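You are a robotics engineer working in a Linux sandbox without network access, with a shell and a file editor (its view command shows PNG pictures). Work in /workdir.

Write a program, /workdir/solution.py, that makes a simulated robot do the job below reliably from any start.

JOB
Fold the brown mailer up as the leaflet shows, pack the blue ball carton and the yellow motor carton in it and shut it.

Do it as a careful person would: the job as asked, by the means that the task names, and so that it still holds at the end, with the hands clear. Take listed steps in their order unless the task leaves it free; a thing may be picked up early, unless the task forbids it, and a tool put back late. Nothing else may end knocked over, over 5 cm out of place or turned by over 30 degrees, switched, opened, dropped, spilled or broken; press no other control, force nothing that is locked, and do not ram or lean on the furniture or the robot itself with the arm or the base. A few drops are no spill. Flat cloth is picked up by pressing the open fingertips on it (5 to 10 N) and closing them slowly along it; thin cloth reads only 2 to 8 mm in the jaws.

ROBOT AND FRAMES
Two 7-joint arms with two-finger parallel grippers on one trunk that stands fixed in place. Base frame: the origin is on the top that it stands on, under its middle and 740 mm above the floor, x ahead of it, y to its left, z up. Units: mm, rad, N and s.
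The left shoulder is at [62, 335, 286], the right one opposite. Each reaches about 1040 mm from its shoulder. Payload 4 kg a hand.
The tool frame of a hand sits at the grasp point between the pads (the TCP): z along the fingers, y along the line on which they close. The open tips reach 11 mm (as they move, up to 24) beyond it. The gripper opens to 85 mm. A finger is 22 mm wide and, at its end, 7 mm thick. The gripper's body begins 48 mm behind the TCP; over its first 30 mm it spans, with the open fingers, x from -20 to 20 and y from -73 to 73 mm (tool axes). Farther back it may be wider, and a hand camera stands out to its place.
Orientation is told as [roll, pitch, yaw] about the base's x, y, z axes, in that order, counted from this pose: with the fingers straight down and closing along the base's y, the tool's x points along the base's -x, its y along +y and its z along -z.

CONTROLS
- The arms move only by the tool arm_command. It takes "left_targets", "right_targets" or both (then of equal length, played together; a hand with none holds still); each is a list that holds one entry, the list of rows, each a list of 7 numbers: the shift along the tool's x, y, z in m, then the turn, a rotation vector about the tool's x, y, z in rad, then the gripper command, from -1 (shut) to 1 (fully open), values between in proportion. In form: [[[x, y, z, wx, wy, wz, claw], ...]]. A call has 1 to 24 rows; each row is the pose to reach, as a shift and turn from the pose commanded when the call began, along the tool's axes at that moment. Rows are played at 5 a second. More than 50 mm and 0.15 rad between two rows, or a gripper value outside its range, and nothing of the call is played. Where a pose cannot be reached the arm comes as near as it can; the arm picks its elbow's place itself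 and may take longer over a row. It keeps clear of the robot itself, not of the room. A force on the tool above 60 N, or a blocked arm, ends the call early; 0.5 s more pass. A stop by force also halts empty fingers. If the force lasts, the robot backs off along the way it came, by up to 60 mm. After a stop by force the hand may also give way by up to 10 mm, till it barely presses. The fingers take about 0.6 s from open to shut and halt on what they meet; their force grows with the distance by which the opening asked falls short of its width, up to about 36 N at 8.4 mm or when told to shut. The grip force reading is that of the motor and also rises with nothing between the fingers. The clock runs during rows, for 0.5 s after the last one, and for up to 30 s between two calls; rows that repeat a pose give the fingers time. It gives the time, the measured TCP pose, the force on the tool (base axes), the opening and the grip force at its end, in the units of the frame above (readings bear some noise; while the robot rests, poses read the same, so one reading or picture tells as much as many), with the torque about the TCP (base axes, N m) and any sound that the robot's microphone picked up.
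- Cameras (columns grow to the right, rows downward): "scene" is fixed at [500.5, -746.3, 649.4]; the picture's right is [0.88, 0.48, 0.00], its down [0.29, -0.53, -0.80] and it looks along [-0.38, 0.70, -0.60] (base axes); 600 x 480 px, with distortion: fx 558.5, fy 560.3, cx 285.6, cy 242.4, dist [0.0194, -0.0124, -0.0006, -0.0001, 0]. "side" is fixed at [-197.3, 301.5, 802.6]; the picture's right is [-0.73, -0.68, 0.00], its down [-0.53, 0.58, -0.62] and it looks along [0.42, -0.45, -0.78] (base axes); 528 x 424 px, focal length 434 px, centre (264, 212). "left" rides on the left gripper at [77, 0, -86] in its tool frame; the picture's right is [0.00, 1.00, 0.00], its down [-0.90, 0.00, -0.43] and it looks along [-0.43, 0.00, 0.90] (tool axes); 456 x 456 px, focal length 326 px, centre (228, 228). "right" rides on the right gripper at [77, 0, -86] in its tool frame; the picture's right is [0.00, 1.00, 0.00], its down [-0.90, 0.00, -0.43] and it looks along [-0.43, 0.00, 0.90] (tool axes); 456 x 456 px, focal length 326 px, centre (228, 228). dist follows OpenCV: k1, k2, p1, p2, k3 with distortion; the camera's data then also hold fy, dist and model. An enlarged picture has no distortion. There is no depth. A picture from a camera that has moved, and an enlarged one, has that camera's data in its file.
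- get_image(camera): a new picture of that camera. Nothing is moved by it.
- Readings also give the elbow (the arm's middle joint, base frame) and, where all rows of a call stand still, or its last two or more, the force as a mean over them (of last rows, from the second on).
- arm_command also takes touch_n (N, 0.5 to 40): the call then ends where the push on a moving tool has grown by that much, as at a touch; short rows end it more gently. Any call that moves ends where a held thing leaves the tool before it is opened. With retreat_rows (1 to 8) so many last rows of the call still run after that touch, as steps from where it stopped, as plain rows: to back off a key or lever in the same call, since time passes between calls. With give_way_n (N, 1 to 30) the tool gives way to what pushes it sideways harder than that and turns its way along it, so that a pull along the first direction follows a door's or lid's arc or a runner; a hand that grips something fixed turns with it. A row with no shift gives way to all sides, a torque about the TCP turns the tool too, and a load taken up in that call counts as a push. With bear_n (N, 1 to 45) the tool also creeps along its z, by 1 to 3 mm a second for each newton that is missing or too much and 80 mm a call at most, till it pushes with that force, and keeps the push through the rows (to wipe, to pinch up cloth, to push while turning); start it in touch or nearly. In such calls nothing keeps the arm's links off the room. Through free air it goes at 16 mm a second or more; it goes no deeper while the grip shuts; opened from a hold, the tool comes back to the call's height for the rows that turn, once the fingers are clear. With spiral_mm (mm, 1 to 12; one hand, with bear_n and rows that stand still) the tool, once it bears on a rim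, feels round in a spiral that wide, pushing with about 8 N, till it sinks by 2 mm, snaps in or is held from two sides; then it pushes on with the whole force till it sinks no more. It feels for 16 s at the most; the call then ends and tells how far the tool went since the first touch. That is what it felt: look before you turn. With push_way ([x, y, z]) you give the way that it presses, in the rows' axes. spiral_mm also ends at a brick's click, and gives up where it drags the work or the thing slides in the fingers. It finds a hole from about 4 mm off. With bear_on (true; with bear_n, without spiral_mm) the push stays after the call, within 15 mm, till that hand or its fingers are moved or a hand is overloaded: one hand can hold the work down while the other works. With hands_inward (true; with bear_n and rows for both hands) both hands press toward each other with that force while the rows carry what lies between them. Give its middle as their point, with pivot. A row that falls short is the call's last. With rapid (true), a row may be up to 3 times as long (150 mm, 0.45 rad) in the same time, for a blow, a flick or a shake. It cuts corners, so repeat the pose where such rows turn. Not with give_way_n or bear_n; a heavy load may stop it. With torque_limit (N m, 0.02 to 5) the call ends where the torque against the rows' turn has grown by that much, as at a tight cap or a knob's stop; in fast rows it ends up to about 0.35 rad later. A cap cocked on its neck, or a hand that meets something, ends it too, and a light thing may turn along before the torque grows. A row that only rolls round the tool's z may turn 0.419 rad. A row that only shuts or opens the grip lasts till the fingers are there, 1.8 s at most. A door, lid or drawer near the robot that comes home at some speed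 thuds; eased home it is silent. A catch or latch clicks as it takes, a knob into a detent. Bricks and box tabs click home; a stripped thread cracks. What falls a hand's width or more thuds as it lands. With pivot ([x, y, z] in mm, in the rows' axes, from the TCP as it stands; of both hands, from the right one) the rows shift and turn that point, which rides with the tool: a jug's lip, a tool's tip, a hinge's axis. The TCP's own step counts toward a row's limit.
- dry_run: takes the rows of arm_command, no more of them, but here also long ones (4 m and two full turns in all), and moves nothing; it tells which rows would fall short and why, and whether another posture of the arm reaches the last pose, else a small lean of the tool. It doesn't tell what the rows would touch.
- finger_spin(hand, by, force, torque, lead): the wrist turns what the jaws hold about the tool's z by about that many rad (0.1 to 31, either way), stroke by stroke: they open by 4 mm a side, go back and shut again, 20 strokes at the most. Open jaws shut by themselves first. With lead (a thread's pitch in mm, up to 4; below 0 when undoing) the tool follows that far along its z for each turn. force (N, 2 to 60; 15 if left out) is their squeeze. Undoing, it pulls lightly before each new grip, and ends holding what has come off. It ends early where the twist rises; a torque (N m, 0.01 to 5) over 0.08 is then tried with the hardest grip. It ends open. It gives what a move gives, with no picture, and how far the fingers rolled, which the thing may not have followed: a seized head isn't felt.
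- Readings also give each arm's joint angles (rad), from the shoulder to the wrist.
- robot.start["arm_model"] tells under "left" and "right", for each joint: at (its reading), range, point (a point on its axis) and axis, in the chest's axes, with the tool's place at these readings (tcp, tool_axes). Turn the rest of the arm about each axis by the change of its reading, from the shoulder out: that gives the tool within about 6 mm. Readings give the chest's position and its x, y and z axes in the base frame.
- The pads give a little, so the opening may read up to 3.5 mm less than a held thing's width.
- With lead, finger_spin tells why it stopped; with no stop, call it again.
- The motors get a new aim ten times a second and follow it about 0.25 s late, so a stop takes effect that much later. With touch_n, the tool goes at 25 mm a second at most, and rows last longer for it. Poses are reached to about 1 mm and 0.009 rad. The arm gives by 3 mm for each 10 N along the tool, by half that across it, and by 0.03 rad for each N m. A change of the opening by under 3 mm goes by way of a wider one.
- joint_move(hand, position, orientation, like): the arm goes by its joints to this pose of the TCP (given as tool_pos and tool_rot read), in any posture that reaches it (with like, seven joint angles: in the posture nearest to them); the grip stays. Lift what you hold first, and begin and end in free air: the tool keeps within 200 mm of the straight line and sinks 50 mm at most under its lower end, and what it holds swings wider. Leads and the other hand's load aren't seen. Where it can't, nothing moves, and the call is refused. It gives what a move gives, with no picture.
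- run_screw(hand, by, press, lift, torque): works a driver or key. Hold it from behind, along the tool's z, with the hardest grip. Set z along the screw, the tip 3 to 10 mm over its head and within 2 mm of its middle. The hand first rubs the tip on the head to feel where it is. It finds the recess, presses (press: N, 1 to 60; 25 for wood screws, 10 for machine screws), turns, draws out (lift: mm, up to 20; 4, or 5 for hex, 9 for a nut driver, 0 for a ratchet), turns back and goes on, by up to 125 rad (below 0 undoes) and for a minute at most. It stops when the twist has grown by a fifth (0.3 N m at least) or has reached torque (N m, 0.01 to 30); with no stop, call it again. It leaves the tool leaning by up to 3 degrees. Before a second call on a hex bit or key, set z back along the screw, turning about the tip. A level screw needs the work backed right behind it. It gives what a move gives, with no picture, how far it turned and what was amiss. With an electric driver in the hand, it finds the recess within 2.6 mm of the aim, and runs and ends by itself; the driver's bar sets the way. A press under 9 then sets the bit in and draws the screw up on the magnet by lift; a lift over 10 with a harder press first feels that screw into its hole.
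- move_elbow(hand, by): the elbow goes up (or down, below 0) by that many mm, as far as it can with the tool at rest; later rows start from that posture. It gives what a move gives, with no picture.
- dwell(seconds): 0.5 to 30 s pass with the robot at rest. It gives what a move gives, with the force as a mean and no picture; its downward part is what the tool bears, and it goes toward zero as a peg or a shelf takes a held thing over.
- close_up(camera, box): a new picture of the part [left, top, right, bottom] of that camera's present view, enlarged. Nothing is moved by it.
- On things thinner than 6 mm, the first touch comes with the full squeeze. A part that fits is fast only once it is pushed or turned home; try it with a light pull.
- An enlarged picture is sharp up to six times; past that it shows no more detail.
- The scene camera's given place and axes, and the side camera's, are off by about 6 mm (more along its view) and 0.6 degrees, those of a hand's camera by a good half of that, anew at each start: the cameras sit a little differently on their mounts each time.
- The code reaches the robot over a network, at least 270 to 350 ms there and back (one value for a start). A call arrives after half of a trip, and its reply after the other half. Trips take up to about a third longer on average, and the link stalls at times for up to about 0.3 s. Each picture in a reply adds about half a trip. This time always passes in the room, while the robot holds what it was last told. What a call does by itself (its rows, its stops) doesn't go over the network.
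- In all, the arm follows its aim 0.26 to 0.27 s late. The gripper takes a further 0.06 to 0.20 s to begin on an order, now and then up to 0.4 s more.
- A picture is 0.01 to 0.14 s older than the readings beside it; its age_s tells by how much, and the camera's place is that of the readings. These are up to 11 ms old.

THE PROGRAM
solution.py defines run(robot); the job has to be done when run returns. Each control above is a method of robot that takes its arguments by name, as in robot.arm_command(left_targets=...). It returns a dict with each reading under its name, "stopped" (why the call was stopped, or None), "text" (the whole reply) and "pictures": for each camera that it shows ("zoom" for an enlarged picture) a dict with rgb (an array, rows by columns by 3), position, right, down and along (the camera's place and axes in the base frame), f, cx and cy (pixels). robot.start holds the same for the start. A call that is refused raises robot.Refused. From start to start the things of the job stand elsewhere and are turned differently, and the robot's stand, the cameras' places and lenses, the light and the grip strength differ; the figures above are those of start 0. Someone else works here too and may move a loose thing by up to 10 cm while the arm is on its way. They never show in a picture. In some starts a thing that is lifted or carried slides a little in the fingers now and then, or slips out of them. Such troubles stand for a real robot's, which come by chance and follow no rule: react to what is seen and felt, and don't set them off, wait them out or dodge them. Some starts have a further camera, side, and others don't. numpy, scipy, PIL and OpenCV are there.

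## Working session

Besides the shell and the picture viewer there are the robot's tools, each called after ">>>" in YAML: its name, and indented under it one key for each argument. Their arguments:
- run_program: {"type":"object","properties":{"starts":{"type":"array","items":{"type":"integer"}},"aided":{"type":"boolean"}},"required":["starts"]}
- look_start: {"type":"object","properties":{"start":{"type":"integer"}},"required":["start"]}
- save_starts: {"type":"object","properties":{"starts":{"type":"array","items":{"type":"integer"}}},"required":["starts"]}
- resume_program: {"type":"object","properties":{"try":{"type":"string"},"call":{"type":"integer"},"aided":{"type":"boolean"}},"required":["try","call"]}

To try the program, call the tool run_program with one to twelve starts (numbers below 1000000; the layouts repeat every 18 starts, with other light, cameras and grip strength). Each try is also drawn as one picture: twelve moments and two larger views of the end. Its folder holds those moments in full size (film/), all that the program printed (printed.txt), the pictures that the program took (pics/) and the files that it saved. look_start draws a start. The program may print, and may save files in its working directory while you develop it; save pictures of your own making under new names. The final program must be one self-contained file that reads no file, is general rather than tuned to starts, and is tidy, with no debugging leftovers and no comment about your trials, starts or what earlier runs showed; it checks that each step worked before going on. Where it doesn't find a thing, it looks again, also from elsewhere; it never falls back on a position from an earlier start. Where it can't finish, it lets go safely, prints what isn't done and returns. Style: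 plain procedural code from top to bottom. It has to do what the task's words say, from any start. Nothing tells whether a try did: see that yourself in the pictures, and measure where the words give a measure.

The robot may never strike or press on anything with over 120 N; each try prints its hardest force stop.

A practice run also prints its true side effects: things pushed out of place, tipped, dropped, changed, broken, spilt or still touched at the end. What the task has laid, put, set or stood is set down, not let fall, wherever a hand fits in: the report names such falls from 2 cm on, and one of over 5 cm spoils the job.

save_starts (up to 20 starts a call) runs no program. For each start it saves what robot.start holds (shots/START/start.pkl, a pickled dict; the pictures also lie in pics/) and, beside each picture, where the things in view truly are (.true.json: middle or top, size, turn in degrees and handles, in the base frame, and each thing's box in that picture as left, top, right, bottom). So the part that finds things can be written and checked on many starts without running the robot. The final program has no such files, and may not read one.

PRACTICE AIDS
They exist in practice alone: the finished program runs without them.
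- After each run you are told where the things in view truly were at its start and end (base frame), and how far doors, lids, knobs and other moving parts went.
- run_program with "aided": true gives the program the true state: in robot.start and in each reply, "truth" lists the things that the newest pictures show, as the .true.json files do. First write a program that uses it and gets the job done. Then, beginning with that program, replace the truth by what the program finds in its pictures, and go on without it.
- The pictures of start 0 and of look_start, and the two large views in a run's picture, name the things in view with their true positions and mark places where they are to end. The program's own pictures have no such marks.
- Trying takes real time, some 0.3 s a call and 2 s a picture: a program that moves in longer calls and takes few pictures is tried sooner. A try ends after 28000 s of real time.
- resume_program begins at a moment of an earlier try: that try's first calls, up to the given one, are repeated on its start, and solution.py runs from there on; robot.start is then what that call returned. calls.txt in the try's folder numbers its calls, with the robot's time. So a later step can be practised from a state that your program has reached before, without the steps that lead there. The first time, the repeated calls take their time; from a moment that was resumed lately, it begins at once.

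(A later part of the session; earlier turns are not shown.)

```bash
cd /workdir; cat src/a_base.py src/b_motion.py
```

```text
"""Folds the brown mailer, packs the two cartons in it and shuts it.

Lengths are in mm, angles in degrees and forces in N unless a name says otherwise.
The mailer's own frame has u along its long walls, v towards the lid and z up.
A place is (x, y, yaw) of that frame on the bench; a pose is (position, axes, opening) of a hand.
"""
from types import SimpleNamespace

import cv2
import numpy as np
from scipy.optimize import least_squares
from scipy.spatial.transform import Rotation

U, V, Z = np.eye(3)
HANDS = ('left', 'right')
SIDE = {'left': 1, 'right': -1}
OTHER = {'left': 'right', 'right': 'left'}
DOWN = np.diag([-1.0, 1.0, -1.0])       # the tool's axes at zero roll, pitch and yaw
UPPER_ARM, FOREARM, HAND_LENGTH = 421.0, 314.4, 309.5
CORNER = np.array([-11.0, 0.0, 0.0])    # the fingertips' narrow edge, on the side away from the camera
CLEAR = 300.0                           # a hand at this height passes over everything on the bench
CARD = 3.0
CARTONS = {'blue': (72.0, 44.0, 17.0), 'yellow': (62.0, 36.0, 20.0)}
TRAY_FLOOR = 4.0

S = SimpleNamespace()                   # what is known of the robot, the room and the mailer


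class Failed(Exception):
    """A step did not come out as it should."""


# ---------------------------------------------------------------- geometry

def vec(*values):
    return np.array(values, float)


def cos(deg):
    return np.cos(np.radians(deg))


def sin(deg):
    return np.sin(np.radians(deg))


def wrap(angle, half=180.0):
    return (angle + half) % (2 * half) - half


def dot(a, b):
    return np.einsum('...i,...i->...', a, b)


def length(v):
    return np.sqrt(dot(v, v))


def unit(v):
    v = np.asarray(v, float)
    return v / np.maximum(length(v), 1e-9)[..., None]


def rot(axis, deg):
    return Rotation.from_rotvec(unit(axis) * np.radians(deg)).as_matrix()


def heading(deg):
    return np.stack([cos(deg), sin(deg), 0 * cos(deg)], -1)


def axes(z, x):
    """Axes with this z, and with x as near to the one given as can be."""
    z = unit(z)
    x = unit(x - z * dot(x, z))
    return np.column_stack([x, np.cross(z, x), z])


def lean(deg, way, camera):
    """Axes of a hand that points down, its wrist leaning towards way and its camera facing camera."""
    return axes(-(cos(deg) * Z + sin(deg) * unit(way)), camera)


def tip_length(opening):
    """How far the fingertips reach beyond the grasp point."""
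    return np.sqrt(57.5 ** 2 - (opening / 2 - 5.5) ** 2) - 33.2


def tips(point, R, opening=0.0, offset=(0, 0, 0)):
    """The pose that puts a spot of the fingertips, offset from their middle, at point."""
    return np.asarray(point, float) - R @ (vec(0, 0, tip_length(opening)) + offset), R, opening


def shifted(pose, shift):
    return pose[0] + shift, pose[1], pose[2]


def opened(pose, opening):
    return pose[0], pose[1], opening


def above(pose):
    return shifted(pose, Z * max(0.0, CLEAR - pose[0][2]))


def frames(places):
    """Origins and axes of one place or of an array of places."""
    places = np.asarray(places, float)
    u, v = heading(places[..., 2]), heading(places[..., 2] + 90)
    return places * vec(1, 1, 0), np.stack([u, v, np.cross(u, v)], -1)


def placed(pose, place=None):
    """A pose in the mailer's frame, told in the base frame."""
    origin, M = frames(S.place if place is None else place)
    return origin + M @ pose[0], M @ pose[1], pose[2]


def unplaced(pose):
    origin, M = frames(S.place)
    return M.T @ (pose[0] - origin), M.T @ pose[1], pose[2]


# ---------------------------------------------------------------- the mailer

def rectangle(u0, u1, v0, v1):
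    return [(u0, v0), (u1, v0), (u1, v1), (u0, v1)]


def make_panels():
    """Each panel's parent, a point on its crease, the crease's direction and its outline on the flat blank."""
    panels = {
        'base': (None, (0, 0), (1, 0), rectangle(-93, 93, -54, 54)),
        'front': ('base', (0, -54), (-1, 0), rectangle(-90.2, 90.2, -114.5, -54)),
        'back': ('base', (0, 54), (1, 0), rectangle(-90.2, 90.2, 54, 115)),
        'lid': ('back', (0, 115), (1, 0), rectangle(-82.5, 82.5, 115, 219.3)),
        'flap': ('lid', (0, 219.3), (1, 0), [(-77.7, 219.3), (77.7, 219.3), (77.7, 254), (71, 268), (57, 274.3),
                                             (-57, 274.3), (-71, 268), (-77.7, 254)])}
    ear = [(90.2, 57), (136.5, 57), (139.7, 60), (139.7, 97), (114.5, 111), (90.2, 112.5)]
    wing = [(82.5, 117.5), (97, 122), (110, 130), (123, 145), (134, 162), (134, 194.5), (82.5, 212)]
    for s in (1, -1):
        for name, parent, crease, outline in (
                ('front ear', 'front', 90.2, [(u, -v) for u, v in ear]),
                ('back ear', 'back', 90.2, ear),
                ('outer', 'base', 93, rectangle(93, 154.3, -55.3, 55.3)),
                ('top', ('outer', s), 154.3, rectangle(154.3, 160.7, -51, 51)),
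                ('inner', ('top', s), 160.7, [(160.7, -51), (219.5, -48), (219.5, 48), (160.7, 51)]),
                ('wing', 'lid', 82.5, wing)):
            panels[name, s] = (parent, (s * crease, 0), (0, -s), [(s * u, v) for u, v in outline])
    return panels


PANELS = make_panels()


def panel_frames(folds):
    """The turn and shift that take each panel from the flat blank to where these folds put it."""
    result = {}
    for name, (parent, point, way, _) in PANELS.items():
        R, t = result.get(parent, (np.eye(3), np.zeros(3)))
        Q, crease = rot(vec(*way, 0), folds.get(name, 0.0)), vec(*point, CARD / 2)
        result[name] = R @ Q, t + R @ (crease - Q @ crease)
    return result


def mailer_points(folds):
    """Corners and edge middles of all panels, in the mailer's frame."""
    points = []
    for name, (R, t) in panel_frames(folds).items():
        corners = np.array([(u, v, CARD / 2) for u, v in PANELS[name][3]])
        if len(corners) == 4:
            corners = np.vstack([corners, (corners + np.roll(corners, 1, 0)) / 2])
        points.extend(corners @ R.T + t)
    points = np.array(points)
    return points[np.unique(np.round(points / 20), axis=0, return_index=True)[1]]


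def swung(crease, outward, deg, radius):
    """A point on the outer face of a panel that has been folded up by deg."""
    return crease + radius * (cos(deg) * outward + sin(deg) * Z) + CARD / 2 * (sin(deg) * outward - cos(deg) * Z)


# ---------------------------------------------------------------- moving the arms

def call(control, **arguments):
    reply = getattr(S.robot, control)(**arguments)
    S.readings.update(reply)
    S.clicks += sum(line.count('click') for line in reply['text'].split('\n') if line.startswith('heard'))
    return reply


def width(hand):
    return S.readings[hand + '_grip_width']


def measured(hand):
    R = Rotation.from_euler('xyz', S.readings[hand + '_tool_rot']).as_matrix() @ DOWN
    return np.array(S.readings[hand + '_tool_pos'], float), R, S.aim[hand][2]


def between(a, b, step, turn):
    """Evenly spaced poses after a up to b, at most step (mm) and turn (rad) apart."""
    spin = Rotation.from_matrix(a[1].T @ b[1]).as_rotvec()
    count = int(max(length(b[0] - a[0]) / step, length(spin) / turn)) + 1
    return [(a[0] + (b[0] - a[0]) * t, a[1] @ Rotation.from_rotvec(spin * t).as_matrix(), a[2] + (b[2] - a[2]) * t)
            for t in np.arange(1, count + 1) / count]


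def glide(hand, poses, step=45.0, turn=0.14, **options):
    """Moves a hand through poses in the base frame. Returns whether a touch ended the move."""
    rows = []
    for pose in poses:
        rows += between(rows[-1] if rows else S.aim[hand], pose, step, turn)
    while rows:
        part, (p, R, _) = rows[:24], S.aim[hand]
        targets = [[*map(float, R.T @ (q - p) / 1000), *map(float, Rotation.from_matrix(R.T @ Q).as_rotvec()),
                    float(np.clip(opening / 42.5 - 1, -1, 1))] for q, Q, opening in part]
        stopped = call('arm_command', **{hand + '_targets': [targets]}, **options)['stopped'] or ''
        S.aim[hand] = part[-1]
        now = measured(hand)
        astray = length(now[0] - part[-1][0]) > 22 or np.trace(now[1].T @ part[-1][1]) < 2.97
        if stopped or astray or 'bear_n' in options:
            S.aim[hand] = now
        if 'left the tool' in stopped:
            rest = rows[min(int(np.argmin([length(row[0] - now[0]) for row in part])) + 1, len(rows) - 1):]
            rows = between(now, rest[0], step, turn) + rest[1:]
        elif stopped and 'touch_n' in options:
            return True
        elif stopped or (astray and 'bear_n' not in options):
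            raise Failed(f'the {hand} hand did not get through' + (f' ({stopped})' if stopped else ''))
        else:
            rows = rows[24:]
    return False


def work(hand, poses, step=45.0, turn=0.14, **options):
    """Moves a hand through poses in the mailer's frame."""
    return glide(hand, [placed(pose) for pose in poses], step, turn, **options)


def set_grip(hand, opening):
    glide(hand, [opened(S.aim[hand], opening)])


def wait(seconds):
    call('dwell', seconds=seconds)


def rise(hand):
    """Takes a hand straight up until it is above everything on the bench."""
    if S.aim[hand][0][2] < CLEAR - 30:
        try:
            glide(hand, [above(S.aim[hand])])
        except Failed:
            if measured(hand)[0][2] < CLEAR - 80:
                raise
        S.aim[hand] = measured(hand)


def swing_to(hand, pose, swivel):
    """Goes to a pose in free air by the joints, with the elbow swung as planned."""
    start = measured(hand)
    for stops in (1, 2, 4):
        try:
            for p, R, _ in between(start, pose, length(pose[0] - start[0]) / (stops - 0.5) + 1, np.inf):
                like = np.clip(posture(hand, p, R, swivel)[0], -3.05, 3.05)
                reply = call('joint_move', hand=hand, position=p.tolist(), like=like.tolist(),
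                             orientation=Rotation.from_matrix(R @ DOWN).as_euler('xyz').tolist())
                S.aim[hand] = start = measured(hand)
                if reply['stopped']:
                    raise Failed(f'the {hand} arm was stopped on its way ({reply["stopped"]})')
            return
        except S.robot.Refused:
            continue
    raise Failed(f'the {hand} arm finds no way to its next pose')


def travel(hand, pose, swivel=0.0):
    """Goes up, over everything and straight down to a pose in the base frame."""
    rise(hand)
    swing_to(hand, above(pose), swivel)
    if pose[0][2] < CLEAR or abs(pose[2] - S.aim[hand][2]) > 1:
        glide(hand, [opened(S.aim[hand], pose[2]), pose])
        S.aim[hand] = measured(hand)


def raise_elbow(hand):
    """Undoes the elbow's drift to one side."""
    p, R, _ = measured(hand)
    if np.abs(S.readings[hand + '_elbow'] - posture(hand, p, R, 0.0)[1]).max() > 70:
        call('move_elbow', hand=hand, by=100)
```

```bash
cd /workdir; cat src/c_plan.py
```

```text
# ---------------------------------------------------------------- choosing where and how to work

def shoulder(hand):
    return vec(60, 330 * SIDE[hand], 286)


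def posture(hand, p, R, swivel):
    """Joint angles (rad), elbow and wrist for arrays of poses; swivel swings the elbow outward."""
    g, along = SIDE[hand], R[..., 2]
    wrist = p - HAND_LENGTH * along
    span = length(wrist - shoulder(hand))[..., None]
    line = (wrist - shoulder(hand)) / span
    top = unit(Z - line * line[..., 2:])
    part = np.clip((UPPER_ARM ** 2 - FOREARM ** 2 + span ** 2) / (2 * span), -420, 420)
    out = top * cos(swivel) + g * np.cross(top, line) * sin(swivel)
    elbow = shoulder(hand) + line * part + out * np.sqrt(UPPER_ARM ** 2 - part ** 2)
    upper, fore = unit(elbow - shoulder(hand)), unit(wrist - elbow)
    forward = np.where(dot(upper[..., :2], line[..., :2]) < 0, -1, 1)
    q1 = np.arctan2(upper[..., 1] * forward, upper[..., 0] * forward)
    level, hinge = heading(np.degrees(q1) + 90), unit(np.cross(upper, fore))
    q3 = np.arctan2(-dot(hinge, np.cross(level, upper)), dot(hinge, level))
    below = np.cross(hinge, fore)
    bend = np.where(dot(along, below) < 0, -1, 1)
    q5 = np.arctan2(dot(along, hinge) * bend, dot(along, below) * bend)
    carried = below - (dot(below, along) / (1.0001 + dot(fore, along)))[..., None] * (fore + along)
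    twist = np.arctan2(-dot(R[..., 0], np.cross(along, carried)), -dot(R[..., 0], carried))
    joints = [-g * q1, forward * np.arccos(upper[..., 2]), g * q3, np.arccos(np.clip(dot(upper, fore), -1, 1)),
              g * q5, bend * np.arccos(np.clip(dot(along, fore), -1, 1)), g * (twist - q5)]
    return np.stack(joints, -1), elbow, wrist


LINK_RADII = vec(60, 65, 55, 55, 55, 50, 50, 45, 35, 20)


def arm_points(hand, p, R, elbow, wrist):
    """Middles of the balls, with LINK_RADII, that stand for an arm from its upper part to its fingertips."""
    along = R[..., 2]
    return np.stack([(shoulder(hand) + elbow) / 2, elbow, (2 * elbow + wrist) / 3, (elbow + 2 * wrist) / 3, wrist,
                     p - 230 * along, p - 150 * along, p - 75 * along, p - 100 * along + 70 * R[..., 0],
                     p + 5 * along], -2)


def arm_now(hand):
    p, R, _ = measured(hand)
    return arm_points(hand, p, R, np.array(S.readings[hand + '_elbow'], float), p - HAND_LENGTH * R[..., 2])


def block_distance(points, place, half):
    """Distance from an upright block that stands at a place, with half its length and width and its height."""
    offset = points - vec(place[0], place[1], 0)
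    beyond = np.stack([np.abs(offset @ heading(place[2])), np.abs(offset @ heading(place[2] + 90)),
                       points[..., 2]], -1) - half
    return length(np.maximum(beyond, 0)) + np.minimum(beyond.max(-1), 0)


def edge_distance(points, edges):
    """How far points lie within some of the bench's edges, each given as its outward way and its offset."""
    return np.min([offset - points @ way for way, offset in edges], 0)


def post_distance(points, x, y, radius, height):
    return np.maximum(np.hypot(points[..., 0] - x, points[..., 1] - y) - radius, points[..., 2] - height)


def arm_room(hand, points):
    """The least gap between an arm and the room, the mast and the other arm's foot."""
    gaps = [post_distance(points, 0, 0, 25, 2000), post_distance(points, 0, 0, 65, 90),
            post_distance(points, 60, -330 * SIDE[hand], 70, 360)]
    gaps += [block_distance(points, *block) for block in S.blocks.values()]
    gaps.append(edge_distance(points, S.walls) - vec(-200, 90, 50, 20, 10, 10, 10, 10, 10, 10))
    own = post_distance(points[..., 5:, :], 60, 330 * SIDE[hand], 60, 350) - LINK_RADII[5:]
    return np.minimum((np.min(gaps, 0) - LINK_RADII).min(-1), own.min(-1))


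def arms_gap(a, b):
    """The least gap between two arms behind their hands; a and b are arrays of (..., poses, balls, 3)."""
    a, b = a[..., :, None, :7, None, :], b[..., None, :, None, :7, :]
    return (length(a - b) - LINK_RADII[:7, None] - LINK_RADII[:7]).min((-1, -2, -3, -4))


def ease(hand, p, R, swivels=(0, -20, 20), avoid=None):
    """How far (about in mm) an arm stays from its limits along each of several paths, given as (paths, poses, ...).

    Returns that margin, the swivel that gives it and the arm's balls."""
    best = None
    for swivel in swivels:
        q, elbow, wrist = posture(hand, p, R, swivel)
        span, points = length(wrist - shoulder(hand)), arm_points(hand, p, R, elbow, wrist)
        twist = np.unwrap(q[..., 4] + q[..., 6], axis=-1)
        roll = np.abs(twist - q[..., 4] * np.minimum(1, np.abs(q[..., 5]) / 0.5))
        margin = np.min([span - 246, 730 - span, (2.02 - np.abs(q[..., 5])) * 250, (2.95 - roll) * 100,
                         (3.0 - np.abs(q[..., 0])) * 100, arm_room(hand, points)], 0).min(-1)
        if avoid is not None:
            margin = np.minimum(margin, arms_gap(points, avoid))
        margin = np.minimum(margin, 45) - 0.2 * abs(swivel)
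        if best is None:
            best = margin, np.full(margin.shape, float(swivel)), points
        better = margin > best[0]
        best = (np.where(better, margin, best[0]), np.where(better, swivel, best[1]),
                np.where(better[:, None, None, None], points, best[2]))
    return best


def ease_at(hand, poses, places, **options):
    """The same for a path in the mailer's frame at each of several places."""
    origin, M = frames(places)
    p, R = np.array([pose[0] for pose in poses]), np.array([pose[1] for pose in poses])
    return ease(hand, origin[:, None] + p @ M.transpose(0, 2, 1), M[:, None] @ R, **options)


def ease_of(hand, paths, **options):
    """The same for several paths of one length in the base frame."""
    return ease(hand, np.array([[pose[0] for pose in path] for path in paths]),
                np.array([[pose[1] for pose in path] for path in paths]), **options)


def spots(points, places):
    origin, M = frames(places)
    return origin[..., None, :] + points @ np.swapaxes(M, -1, -2)


def mailer_room(places):
    """The least gap round the mailer at these places. What lies flat slides under the robot's feet."""
    points = mailer_points(S.folds)
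    every = spots(points, places)
    standing = every[..., points[:, 2] > 12, :]
    gaps = [(edge_distance(every, S.walls) - 10).min(-1)]
    gaps += [(block_distance(every, *block) - 5).min(-1) for block in S.blocks.values()]
    if standing.size:
        gaps += [post_distance(standing, *post).min(-1)
                 for post in ((0, 0, 65, 300), (60, 330, 55, 300), (60, -330, 55, 300))]
    return np.min(gaps, 0)


def support(points, places):
    """How far these points of the mailer lie within the bench."""
    return edge_distance(spots(np.array(points, float), places), S.edges).min(-1)


def weight_centre():
    centres, areas = [], []
    for name, (R, t) in panel_frames(S.folds).items():
        outline = np.array(PANELS[name][3], np.float32)
        centres.append(R @ vec(*outline.mean(0), 0) + t)
        areas.append(cv2.contourArea(outline))
    return np.average(centres, 0, areas)


def stations(spacing, turn):
    """Places at which the mailer stands safely as it is folded now."""
    grid = np.stack(np.meshgrid(np.arange(-150, 561, spacing), np.arange(-560, 561, spacing),
                                np.arange(-180, 180, turn)), -1).reshape(-1, 3).astype(float)
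    grid = grid[support([weight_centre(), np.zeros(3)], grid) > 30]
    return grid[mailer_room(grid) > 10]


def effort(places):
    """What it costs to bring the mailer to these places, in the units of a margin."""
    change = length((places - S.place)[..., :2]) / 40 + np.abs(wrap(places[..., 2] - S.place[2])) / 25
    return change + 10 * (change > 0)


def sample(path, count=5):
    """A few poses that stand for a path and for the way down to it."""
    return [above(path[0])] + [path[i] for i in np.unique(np.linspace(0, len(path) - 1, count).round().astype(int))]


def choose(ways, stay=False):
    """Ranks the ways of doing a step together with the places for it, the best first.

    A way holds the worker's path, perhaps the holder's, and the points that must lie on the bench."""
    places = np.array([S.place]) if stay else np.vstack([S.place, stations(30, 15)])
    plans, cache = [], {}
    for way in ways:
        for worker in HANDS:
            roles = [(worker, way['worker'])] + ([(OTHER[worker], way['holder'])] if 'holder' in way else [])
            margin = np.minimum(support(way.get('on_bench', [(0, 0, 0)]), places) + 15, 45)
            for hand, path in roles:
                if (hand, id(path)) not in cache:
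                    cache[hand, id(path)] = screen(hand, sample(path), places)
                margin = np.minimum(margin, cache[hand, id(path)])
            best = np.argsort(effort(places) - margin)[:40]
            results = [ease_at(hand, sample(path, 9), places[best]) for hand, path in roles]
            margin = np.min([margin[best]] + [result[0] for result in results], 0)
            if len(roles) == 2:
                margin = np.minimum(margin, arms_gap(results[0][2][:, 1:], results[1][2][:, 1:]) + 15)
            for i, k in enumerate(best):
                plans.append(SimpleNamespace(
                    **way, place=places[k], hand=worker, margin=margin[i],
                    score=min(margin[i], 35) - effort(places[k]) + way.get('bonus', 0),
                    swivel={hand: result[1][i] for (hand, _), result in zip(roles, results)},
                    balls={hand: result[2][i] for (hand, _), result in zip(roles, results)}))
    return sorted(plans, key=lambda plan: -plan.score)


def screen(hand, poses, places):
    """The margin of a path at many places, worked out in full only where the wrist is within reach."""
    span = length(spots(np.array([p - HAND_LENGTH * R[:, 2] for p, R, _ in poses]), places) - shoulder(hand))
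    margin = np.minimum(span - 246, 730 - span).min(-1)
    near = margin > -10
    if near.any():
        margin[near] = ease_at(hand, poses, places[near])[0]
    return margin


def route(hand, grip, goal):
    """The margin, the places and the swivel of the best way to slide the mailer to goal by this grip."""
    best = -np.inf, None, 0.0
    for vias in (None, stations(70, 30)):
        options = []
        for extra in (0, -360, 360):
            end = vec(goal[0], goal[1], S.place[2] + wrap(goal[2] - S.place[2]) + extra)
            if abs(end[2] - S.place[2]) < 290:
                middle = (S.place + end) / 2
                for via in [middle] if vias is None else vias:
                    via = vec(via[0], via[1], middle[2] + wrap(via[2] - middle[2]))
                    options.append(np.vstack([np.linspace(S.place, via, 8), np.linspace(via, end, 8)[1:]]))
        options = np.array(options)
        cost = length(np.diff(options, axis=1) * vec(1, 1, 2)).sum(-1) / 60
        keep = np.argsort(cost)[:400]
        options, cost = options[keep], cost[keep]
        origin, M = frames(options)
        margin, swivel, _ = ease(hand, origin + M @ grip[0], M @ grip[1])
        room = np.minimum(mailer_room(options), support([(0, -20, 0)], options))
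        margin = np.minimum(margin, (room[:, 1:] + np.maximum(0, 10 - room[:, :1])).min(-1) + 5)
        i = np.argmax(np.minimum(margin, 25) - cost)
        if margin[i] > best[0]:
            best = margin[i], options[i], swivel[i]
        if best[0] > 15:
            break
    return best


def park(hand, avoid):
    """Takes an idle hand to where it is clear of the other arm's balls in avoid."""
    if S.aim[hand][0][2] > CLEAR - 30 and arms_gap(arm_now(hand)[None], avoid) > 70:
        return
    poses = []
    for turn in range(-30, 91, 15):
        way = heading(SIDE[hand] * turn)
        for radius, height, tilt in ((300, 340, 0), (420, 340, 0), (480, 480, 35), (480, 800, 80)):
            p = shoulder(hand) * vec(1, 1, 0) + way * radius + Z * height
            poses.append((p, lean(tilt, -way, way + Z), S.aim[hand][2]))
    margin, swivel, balls = ease_of(hand, [[pose] for pose in poses])
    margin = np.minimum(margin, np.minimum(arms_gap(balls, avoid) - 40, 40))
    i = np.argmax(margin - np.array([length(pose[0] - S.aim[hand][0]) for pose in poses]) / 40)
    travel(hand, poses[i], swivel[i])
```

```bash
cd /workdir; cat dev/lib.py dev/steps.py dev/e5.py dev/mk.sh
```

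```text
import numpy as np, cv2, json, time
np.set_printoptions(suppress=True,precision=2,linewidth=200)
from scipy.spatial.transform import Rotation as Rot
R0=np.diag([-1.,1.,-1.])
A=lambda *a: np.array(a,float)
D=np.radians
U,V,Z=np.eye(3)
cos=lambda d:np.cos(D(d)); sin=lambda d:np.sin(D(d))
HANDS=('left','right'); SIDE={'left':1,'right':-1}; OTHER={'left':'right','right':'left'}
def unit(v): return np.asarray(v,float)/np.linalg.norm(v)
def rot(axis,deg): return Rot.from_rotvec(unit(axis)*D(deg)).as_matrix()
def frame(z,x):
    z=unit(z); x=unit(np.asarray(x,float)-z*np.dot(x,z)); return np.column_stack([x,np.cross(z,x),z])
def rpy(R): return Rot.from_matrix(R@R0.T).as_euler('xyz')
class S: pass
_log=open('log.txt','w'); say=print
def print(*a): say(*a,file=_log,flush=True)
S.cmd={}; S.grip={}; S.r=None; S.robot=None; S.T={}; S.n=0
def meas(h): return np.array(S.r[h+'_tool_pos']), Rot.from_euler('xyz',S.r[h+'_tool_rot']).as_matrix()@R0
def force(h): return np.array(S.r[h+'_contact_force'])
def note(r):
    S.n+=1
    if 'left_tool_pos' in r or 'right_tool_pos' in r: S.r={**(S.r or {}),**r}
    for t in r.get('truth') or []: S.T[t['name'].replace('brown mailer ','')]=t
    return r
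def init(robot):
    S.robot=robot; S.t0=time.time(); note(robot.start); S.n=0; S.cams=dict(robot.start.get("pictures") or {})
    for h in HANDS:
        w=S.r[h+'_grip_width']; S.cmd[h]=meas(h); S.grip[h]=85. if w>83 else (0. if w<4 or S.r[h+'_grasp_force']>15 else w)
def claw(w): return float(np.clip(w/42.5-1,-1,1))
def dense(h,way,step,ang):
    p,R=S.cmd[h]; g=S.grip[h]; out=[]
    for w in way:
        q,Q=w[0],w[1]; k=w[2] if len(w)>2 and w[2] is not None else g
        rv=Rot.from_matrix(R.T@Q).as_rotvec()
        n=max(1,int(np.ceil(max(np.linalg.norm(q-p)/step,np.linalg.norm(rv)/ang)-1e-6)))
        for i in range(1,n+1): out.append((p+(q-p)*i/n,R@Rot.from_rotvec(rv*i/n).as_matrix(),g+(k-g)*i/n))
        p,R,g=q,Q,k
    return out
def move(step=40,ang=.13,tag='',**kw):
    asked={h:kw.pop(h) for h in HANDS if h in kw}
    ways={h:dense(h,w,step,ang) for h,w in asked.items()}
    n=max(len(w) for w in ways.values())
    for w in ways.values(): w+= [w[-1]]*(n-len(w))
    for i in range(0,n,24):
        args={}
        for h,w in ways.items():
            p,R=S.cmd[h]
            args[h+'_targets']=[[[*map(float,R.T@(q-p)/1000),*map(float,Rot.from_matrix(R.T@Q).as_rotvec()),claw(g)] for q,Q,g in w[i:i+24]]]
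        r=note(S.robot.arm_command(**args,**kw)); bad=False
        if 'left the tool' in (r['stopped'] or ''):
            rest={}
            for h,w in ways.items():
                S.cmd[h]=meas(h); k=i+int(np.argmin([np.linalg.norm(x[0]-S.cmd[h][0]) for x in w[i:i+24]])); rest[h]=w[min(k+1,len(w)-1):]
            print('left the tool',tag); return move(step,ang,tag,**rest,**kw)
        for h,w in ways.items():
            q,Q,g=w[i:i+24][-1]; S.cmd[h]=(q,Q); S.grip[h]=g
            m=meas(h); e=m[0]-q; er=np.linalg.norm(Rot.from_matrix(Q.T@m[1]).as_rotvec())
            print(f'#{S.n} [{tag}] rt={time.time()-S.t0:.0f} t={r["time_s"]} {h} pos {m[0].round(1)} err {e.round(1)} {er:.3f} F {force(h)} w {S.r[h+"_grip_width"]} q {S.r[h+"_joint angles"]} stop {(r["stopped"] or "")[:70]}')
            off=np.linalg.norm(e)>20 or er>.15
            if r['stopped'] or 'bear_n' in kw or off: S.cmd[h]=m
            if off and 'touch_n' not in kw and 'bear_n' not in kw: bad=True; say('SHORT',S.n,tag,h,e.round(),round(er,2),S.r[h+"_joint angles"],r['stopped'])
        extra=[l for l in r['text'].split('\n') if not l.startswith(('left_','right_','time_s','chest','left joints','right joints','stopped in'))]
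        if extra: print('    ',extra)
        for l in extra:
            if 'click' in l or 'thud' in l or 'sound' in l.lower(): say('  HEARD',S.n,l[:100])
        if bad: raise RuntimeError('fell short '+str(extra)[:300])
        if r['stopped']: break
    return r
def go(h,*way,**kw): return move(**{h:list(way)},**kw)
def grip(h,w): return go(h,(*S.cmd[h],w),tag='grip')
def pic(c):
    S.cams[c]=note(S.robot.get_image(camera=c))['pictures'][c]; return S.cams[c]
def mframe():
    t=S.T['brown mailer']; return A(*t['centre'][:2],0), rot(Z,t['yaw'])
def Rz(a): c,s=np.cos(a),np.sin(a); return np.array([[c,-s,0],[s,c,0],[0,0,1]])
def Ry(a): c,s=np.cos(a),np.sin(a); return np.array([[c,0,s],[0,1,0],[-s,0,c]])
wrap=lambda a:(a+np.pi)%(2*np.pi)-np.pi
def posture(h,p,R,sw=0.):
    "joint angles, elbow and wrist; sw>0 swings the elbow outward"
    g=SIDE[h]; Sh=A(60,330*g,286); W=p-R[:,2]*309.5; d=np.linalg.norm(W-Sh); e=(W-Sh)/d
    top=unit(Z-e*e[2]); side=g*np.cross(top,e); a=np.clip((421**2-314.4**2+d*d)/(2*d),-420,420)
    E=Sh+e*a+(top*cos(sw)+side*sin(sw))*np.sqrt(421**2-a*a)
    u=unit(E-Sh); a1,q2=np.arctan2(u[1],u[0]),np.arccos(u[2]); F=Rz(a1)@Ry(q2)
    f=F.T@unit(W-E); a3,q4=np.arctan2(f[1],f[0]),np.arccos(f[2]); F=F@Rz(a3)@Ry(q4)
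    t=F.T@R[:,2]; a5,q6=np.arctan2(t[1],t[0]),np.arccos(np.clip(t[2],-1,1))
    if abs(a5)>2: a5,q6=wrap(a5+np.pi),-q6
    F=F@Rz(a5)@Ry(q6)
    x=F.T@R[:,0]; a7=wrap(np.arctan2(x[1],x[0])+np.pi)
    return A(-g*a1,q2,g*a3,q4,g*a5,q6,g*a7),E,W
def jmove(h,p,R,sw=0.):
    q=np.clip(posture(h,p,R,sw)[0],-3.05,3.05)
    r=note(S.robot.joint_move(hand=h,position=list(map(float,p)),orientation=list(map(float,rpy(R))),like=list(map(float,q))))
    S.cmd[h]=meas(h); print(f'#{S.n} jmove t={r["time_s"]}',h,S.cmd[h][0],q,S.r[h+'_joint angles'],r['stopped'])
def swing(h,a,b,w=None):
    "poses from a to b that keep the last joint off its stop"
    rv=Rot.from_matrix(a[1].T@b[1]).as_rotvec(); T=np.linspace(0,1,13)
    way=[(a[0]+(b[0]-a[0])*t,a[1]@Rot.from_rotvec(rv*t).as_matrix()) for t in T]
    q=np.unwrap([posture(h,*x)[0][6] for x in way]); q+=2*np.pi*np.round((S.r[h+'_joint angles'][6]-q[0])/(2*np.pi))
    extra=(wrap(q[-1])-q[-1])*SIDE[h]
    n=max(np.linalg.norm(b[0]-a[0])/45,(np.linalg.norm(rv)+abs(extra))/.14,1); T=np.linspace(0,1,int(np.ceil(n))+1)[1:]
    return [(a[0]+(b[0]-a[0])*t,a[1]@Rot.from_rotvec(rv*t).as_matrix()@Rz(extra*t),w) for t in T]
def fly(h,pose,z=200):
    p,R=S.cmd[h]; q,Q=pose[:2]; w=pose[2] if len(pose)>2 else None
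    a=(A(p[0],p[1],max(z,p[2])),R); b=(A(q[0],q[1],max(z,q[2])),Q)
    go(h,a,*swing(h,a,b,w),pose,step=46,ang=.145,tag='fly'); S.cmd[h]=meas(h)
def zoom(c,P,half):
    if c not in S.cams: pic(c)
    p=S.cams[c]; d=P-p['position']; z=d@p['along']; u=p['f']*(d@p['right'])/z+p['cx']; v=p['f']*(d@p['down'])/z+p['cy']; k=half*p['f']/z
    H,W=p['rgb'].shape[:2]
    return note(S.robot.close_up(camera=c,box=[int(max(0,u-k)),int(max(0,v-k)),int(min(W,u+k)),int(min(H,v+k))]))
def ang(n): return S.T[n]['now']
def tipz(w): return 11+np.sqrt(57.5**2-(37-(85-w)/2)**2)-44.2
def lean(deg,way,cam): return frame(-(cos(deg)*Z+sin(deg)*unit(way)),cam)
def tool(P,R,w=0,off=(0,0,0)):
    "tool pose in the base frame; P,R in the mailer frame; off from the middle of the tips"
    c,M=S.cM; return c+M@(np.asarray(P,float)-R@(A(0,0,tipz(w))+off)),M@R,w
def relocate(): S.cM=mframe()
def low(R,w=0):
    "lowest corner of the fingertips, as an offset from their middle"
    d=R.T@-Z; return A(11*np.clip(d[0]*50,-1,1),(w/2+3.3)*np.clip(d[1]*50,-1,1),-3)+3*unit(A(0,d[1],d[2]))
def hold(h,u,v,R,w=0,n=30,z=150):
    o=low(R,w); fly(h,tool(A(u,v,12),R,w,o),z)
    go(h,tool(A(u,v,0),R,w,o),touch_n=2,step=2,tag='card')
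    go(h,*[S.cmd[h]]*3,bear_n=n,bear_on=True,push_way=list(S.cmd[h][1].T@-Z),tag='bear'); rep(h,'hold',o)
def up(h,d=80):
    p,R=meas(h); S.cmd[h]=(p,R); go(h,(p+Z*d,R),step=25); S.cmd[h]=meas(h)
def short(): return ' '.join(n.replace('left ','-').replace('right ','+').replace(' wall','').replace('front ear','fe').replace('back ear','be')+f'={t["now"]:.0f}' for n,t in S.T.items() if 'now' in t and abs(t['now'])>=2)
def rep(h,tag='',off=(0,0,0)):
    c,M=S.cM; p,R=meas(h); t=S.T['brown mailer']
    say(f'#{S.n}',tag,h[0],(M.T@(p+R@(A(0,0,tipz(S.grip[h]))+off)-c)).round().astype(int),(M.T@force(h)).round(1),short(),[int(x) for x in t['centre']],t['yaw'],t['tilt'] or '',(S.r['stopped'] or '')[:40])
def snap(P=(0,20,60),half=250,cam='scene'):
    c,M=S.cM; zoom(cam,c+M@A(*P),half)
def polar(H,out,th,r): return H+r*(cos(th)*out+sin(th)*Z)+1.5*(sin(th)*out-cos(th)*Z)
def margin(h,p,R):
    "how far (mm-like) the arm stays from its limits, with the best elbow"
    best=-1e9,0
    for sw in (0,-20,20,-40,40):
        q,E,W=posture(h,p,R,sw); d=np.linalg.norm(W-A(60,330*SIDE[h],286))
        P=np.linspace(E,W,6); P=np.vstack([P,np.linspace(W,p,4)])
        m=min(d-240,725-d,(2.02-abs(q[5]))*200,(2.15-q[1])*200,np.hypot(P[:,0],P[:,1]).min()-95)-abs(sw)*.3
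        if m>best[0]: best=m,sw
    return best
def front_wall(hw,hh):
    relocate(); H=A(-30*SIDE[hh],-54,1.5)
    RR=lean(0,-V,-V); e=A(-11,0,0)
    p=tool(A(H[0],-124,250),RR,0,e); grip(hw,0); jmove(hw,*p[:2])
    RL=lean(25,V,V); grip(hh,80); jmove(hh,*tool(A(0,30,250),RL,80)[:2],sw=10)
    hold(hh,0,30,RL,80,35)
    go(hw,tool(A(H[0],-124,8),RR,0,e)); go(hw,tool(A(H[0],-119,-.5),RR,0,e),step=3)
    arc=lambda th,dl: tool(A(H[0],-54-(60.5-dl)*cos(th),(60.5-dl)*sin(th)-.5),RR,0,e)
    go(hw,*[arc(*a) for a in((0,8),(5,8),(12,8),(22,8),(30,7),(45,6),(60,5),(70,4))],step=2,tag='lift'); rep(hw,'lifted',e)
    RT=lean(35,-V,-V); pol=lambda th,r=50: tool(polar(H,-V,th,r),RT,0,e)
    go(hw,arc(70,-12),arc(15,-25),pol(12,80),pol(18),step=10)
    go(hw,*[pol(t) for t in np.arange(18,147,4)],pol(146),pol(146),step=6); rep(hw,'over',e)
    go(hw,*[pol(t) for t in np.arange(140,70,-10)],pol(60,80),step=12); rep(hw,'rest',e)
    up(hw,150); up(hh,150)
def pinch(h,u,R,z=25,zf=150):
    fly(h,tool(A(u,-54,85),R,45),zf)
    p,Q,_=tool(A(u,-54,z),R,0)
    go(h,(p,Q,45),step=15); go(h,(p,Q,20),(p,Q,0),(p,Q,0),(p,Q,0)); rep(h,f'pinch {S.r[h+"_grip_width"]}')
    c,M=S.cM; S.held=(M.T@(p-c),M.T@Q)
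def carried(c,yaw,tilt=0,z=0,roll=0):
    M=rot(Z,yaw); T=rot(V,-roll)@rot(U,tilt); o=A(-93*np.sign(roll),-54,0); p,R=S.held
    return A(c[0],c[1],z)+M@(o+T@(p-o)),M@T@R
def took(h):
    relocate(); c,M=S.cM; p,Q=S.cmd[h]; S.held=(M.T@(p-c),M.T@Q); S.grip[h]=0
def ear_pose(s,f,ph,r=33,z=28):
    al=-5+min(ph,150)*(.28 if f>0 else .16); way=s*cos(al)*U-f*sin(al)*V; R=lean(38,way,way)
    d=s*cos(ph)*U-f*sin(ph)*V; n=s*sin(ph)*U+f*cos(ph)*V
    return tool(A(90.2*s,54*f,z)+r*d+n*(1.5+6.3*abs(n@R[:,1])),R,0,A(-11,0,0))
def shifted(pose,d): return (pose[0]+S.cM[1]@np.asarray(d,float),*pose[1:])
def ears(h,s,top=((1,165),(-1,150))):
    for f,t in top:
        a=shifted(ear_pose(s,f,0),(0,22*f,0)); b=shifted(a,(60*s,0,0))
        if f==top[0][0]: fly(h,b,120)
        else: go(h,b,step=30)
        go(h,a,step=20); go(h,*[ear_pose(s,f,p) for p in np.linspace(0,t,13)],*[ear_pose(s,f,t)]*8,step=8); rep(h,'over',A(-11,0,0))
        go(h,*[ear_pose(s,f,p) for p in np.linspace(t,80,4)],tool(A(170*s,20*f,28),lean(38,s*U,s*U),0,A(-11,0,0)),step=20); rep(h,'rest',A(-11,0,0))
def side_wall(hw,hh,s,c,Y,v=-8):
    out=s*U; H=A(93*s,v,1.5); k=np.sign(np.cross(-Z,-V)@out)
    Rl=lambda d: lean(d,out,-V)
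    lead=lambda P,w=0,d=38: tool(P,Rl(d),w,A(0,-k*(w/2+6.3),0))
    trail=lambda u,z,w,d: tool(A(u*s,v,z),Rl(d),w,A(0,k*w/2,0))
    fly(hw,lead(A(238*s,v,25),0,25),100)
    go(hh,carried(c,Y,0,1,12*s),step=10,ang=.08); rep(hh,'roll')
    go(hw,lead(A(203*s,v,12)),step=15)
    go(hh,carried(c,Y,0,0),step=10,ang=.08); rep(hh,'down')
    go(hw,*[lead(polar(H,out,*a)) for a in((25,106),(50,104),(70,100))],step=12); rep(hw,'up')
    go(hw,lead(polar(H,out,70,100),28),lead(polar(H,out,70,100),55),lead(polar(H,out,85,98),55),step=10); rep(hw,'open')
    go(hw,trail(115,52,55,38),step=8); rep(hw,'a')
    go(hw,trail(97,42,55,38),step=6); rep(hw,'b')
    go(hw,trail(96,36,48,20),step=5,ang=.07); rep(hw,'c')
    go(hw,trail(95,32,38,0),step=5,ang=.07); rep(hw,'d')
    go(hw,trail(95,28,28,0),trail(95,24,20,0),step=3); rep(hw,f'e {S.r[hw+"_grip_width"]}')
    p,R,_=trail(94.5,22,9,0); go(hw,(p,R,12),(p,R,6),(p,R,0),(p,R,0),step=2); rep(hw,f'f {S.r[hw+"_grip_width"]}')
    go(hw,*[(p+Z*2,R,7)]*3,(p-Z*8,R,7),step=2); rep(hw,'drag')
    go(hw,(p,R,7),(p,R,40),step=4); rep(hw,'open'); up(hw,100); rep(hw,'free')
def nudge_back(h,u=30,top=95):
    e=A(-11,0,0); RB=lean(38,V,V); H=A(u,54,1.5); pol=lambda t,r=50: tool(polar(H,V,t,r),RB,0,e)
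    a=tool(A(u,100,50),RB,0,e); fly(h,a,60)
    go(h,pol(70),pol(top),step=6); rep(h,'nudge',e); go(h,pol(80),step=2); go(h,a,step=20); rep(h,'nudged',e)

def pinch_side(h,s,v=-12,d=12,z=25,zf=150,cam=-1):
    R=lean(0,s*U,cam*V) if not d else lean(d,-V,cam*V)
    fly(h,tool(A(89.8*s,v-65*np.tan(D(d)),z+65),R,40),zf)
    p,Q,_=tool(A(89.8*s,v,z),R,9)
    go(h,(p,Q,40),step=15); go(h,(p,Q,20),(p,Q,0),(p,Q,0),(p,Q,0)); rep(h,f'pinch {S.r[h+"_grip_width"]}')
    c,M=S.cM; S.held=(M.T@(p-c),M.T@Q)
def carry(h,c,Y):
    c0,M=S.cM; y0=np.degrees(np.arctan2(M[1,0],M[0,0])); Y=y0+(Y-y0+180)%360-180
    n=int(max(np.linalg.norm(c-c0)/80,abs(Y-y0)/25))+1
    for i in range(n):
        go(h,*[carried(c0+(c-c0)*t,y0+(Y-y0)*t,0,1) for t in np.linspace(i/n,(i+1)/n,4)],step=25); elbow(h)
    go(h,carried(c,Y)); S.cM=(c,rot(Z,Y)); rep(h,'moved')
def letgo(h,w=40,d=100):
    go(h,(*S.cmd[h],w)); up(h,d)

def swivel(h):
    p,R=meas(h); Sh=A(60,330*SIDE[h],286); e=unit(p-R[:,2]*309.5-Sh); top=unit(Z-e*e[2]); d=np.array(S.r[h+'_elbow'])-Sh
    return np.degrees(np.arctan2(d@np.cross(top,e)*SIDE[h],d@top))
def elbow(h):
    a=swivel(h)
    if abs(a)>10:
        t=S.r['time_s']; r=note(S.robot.move_elbow(hand=h,by=100)); say('  elbow',h,round(a),round(swivel(h)),round(r['time_s']-t,1),r['stopped'] or '')
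def jfly(h,pose,z=200,sw=0):
    p,R=S.cmd[h]
    if p[2]<z: go(h,(A(p[0],p[1],z),R),step=45)
    jmove(h,A(*pose[0][:2],max(z+50,pose[0][2])),pose[1],sw); go(h,pose,step=45)
def run(robot):
    init(robot); pic('scene'); c1=A(255,-200,0); Y=-105; S.grip['left']=0
    S.cM=(A(0,0,0),np.eye(3)); S.held=tool(A(26,-54,23),lean(8,V,-U))[:2]
    S.cM=(c1,rot(Z,Y))
    go('left',carried(c1,Y,14,2),carried(c1,Y,14,2,25),step=10); rep('left','roll'); pic('scene')
    e=A(-11,0,0); RB=lean(38,V,V); H=A(0,54,1.5)
    fly('right',tool(A(35,305,30),RB,0,e),100)
    go('right',tool(A(35,254,16),RB,0,e),step=15); snap((0,100,50),300)
    go('left',carried(c1,Y,14,0),step=10,ang=.08); rep('left','down')
    go('left',(*S.cmd['left'],40)); up('left',100); rep('left','free'); snap((0,100,50),300)
    relocate()
    hold('left',-150,-10,lean(30,-U,V),0,25,z=120)
    for u,way in ((20,((15,198),(30,195),(45,192))),(0,((60,188),(80,175))),(-20,((95,150),(98,120))),(-20,((98,80),(100,50))),(-20,((115,50),(130,50))),(-20,((140,50),(146,50)))):
        go('right',*[tool(polar(H+U*u,V,*a),RB,0,e) for a in way],step=12); rep('right',f'{way[-1]}',e)
        if way[-1][0] in (45,146): snap((0,50,80),280)
    note(robot.dwell(seconds=6))
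    go('right',*[tool(polar(H,V,t,50),RB,0,e) for t in range(140,70,-10)],tool(A(0,150,50),RB,0,e),step=15); rep('right','rest',e); snap()
#!/bin/sh
cat /workdir/dev/lib.py /workdir/dev/steps.py "$1" > /workdir/solution.py
```

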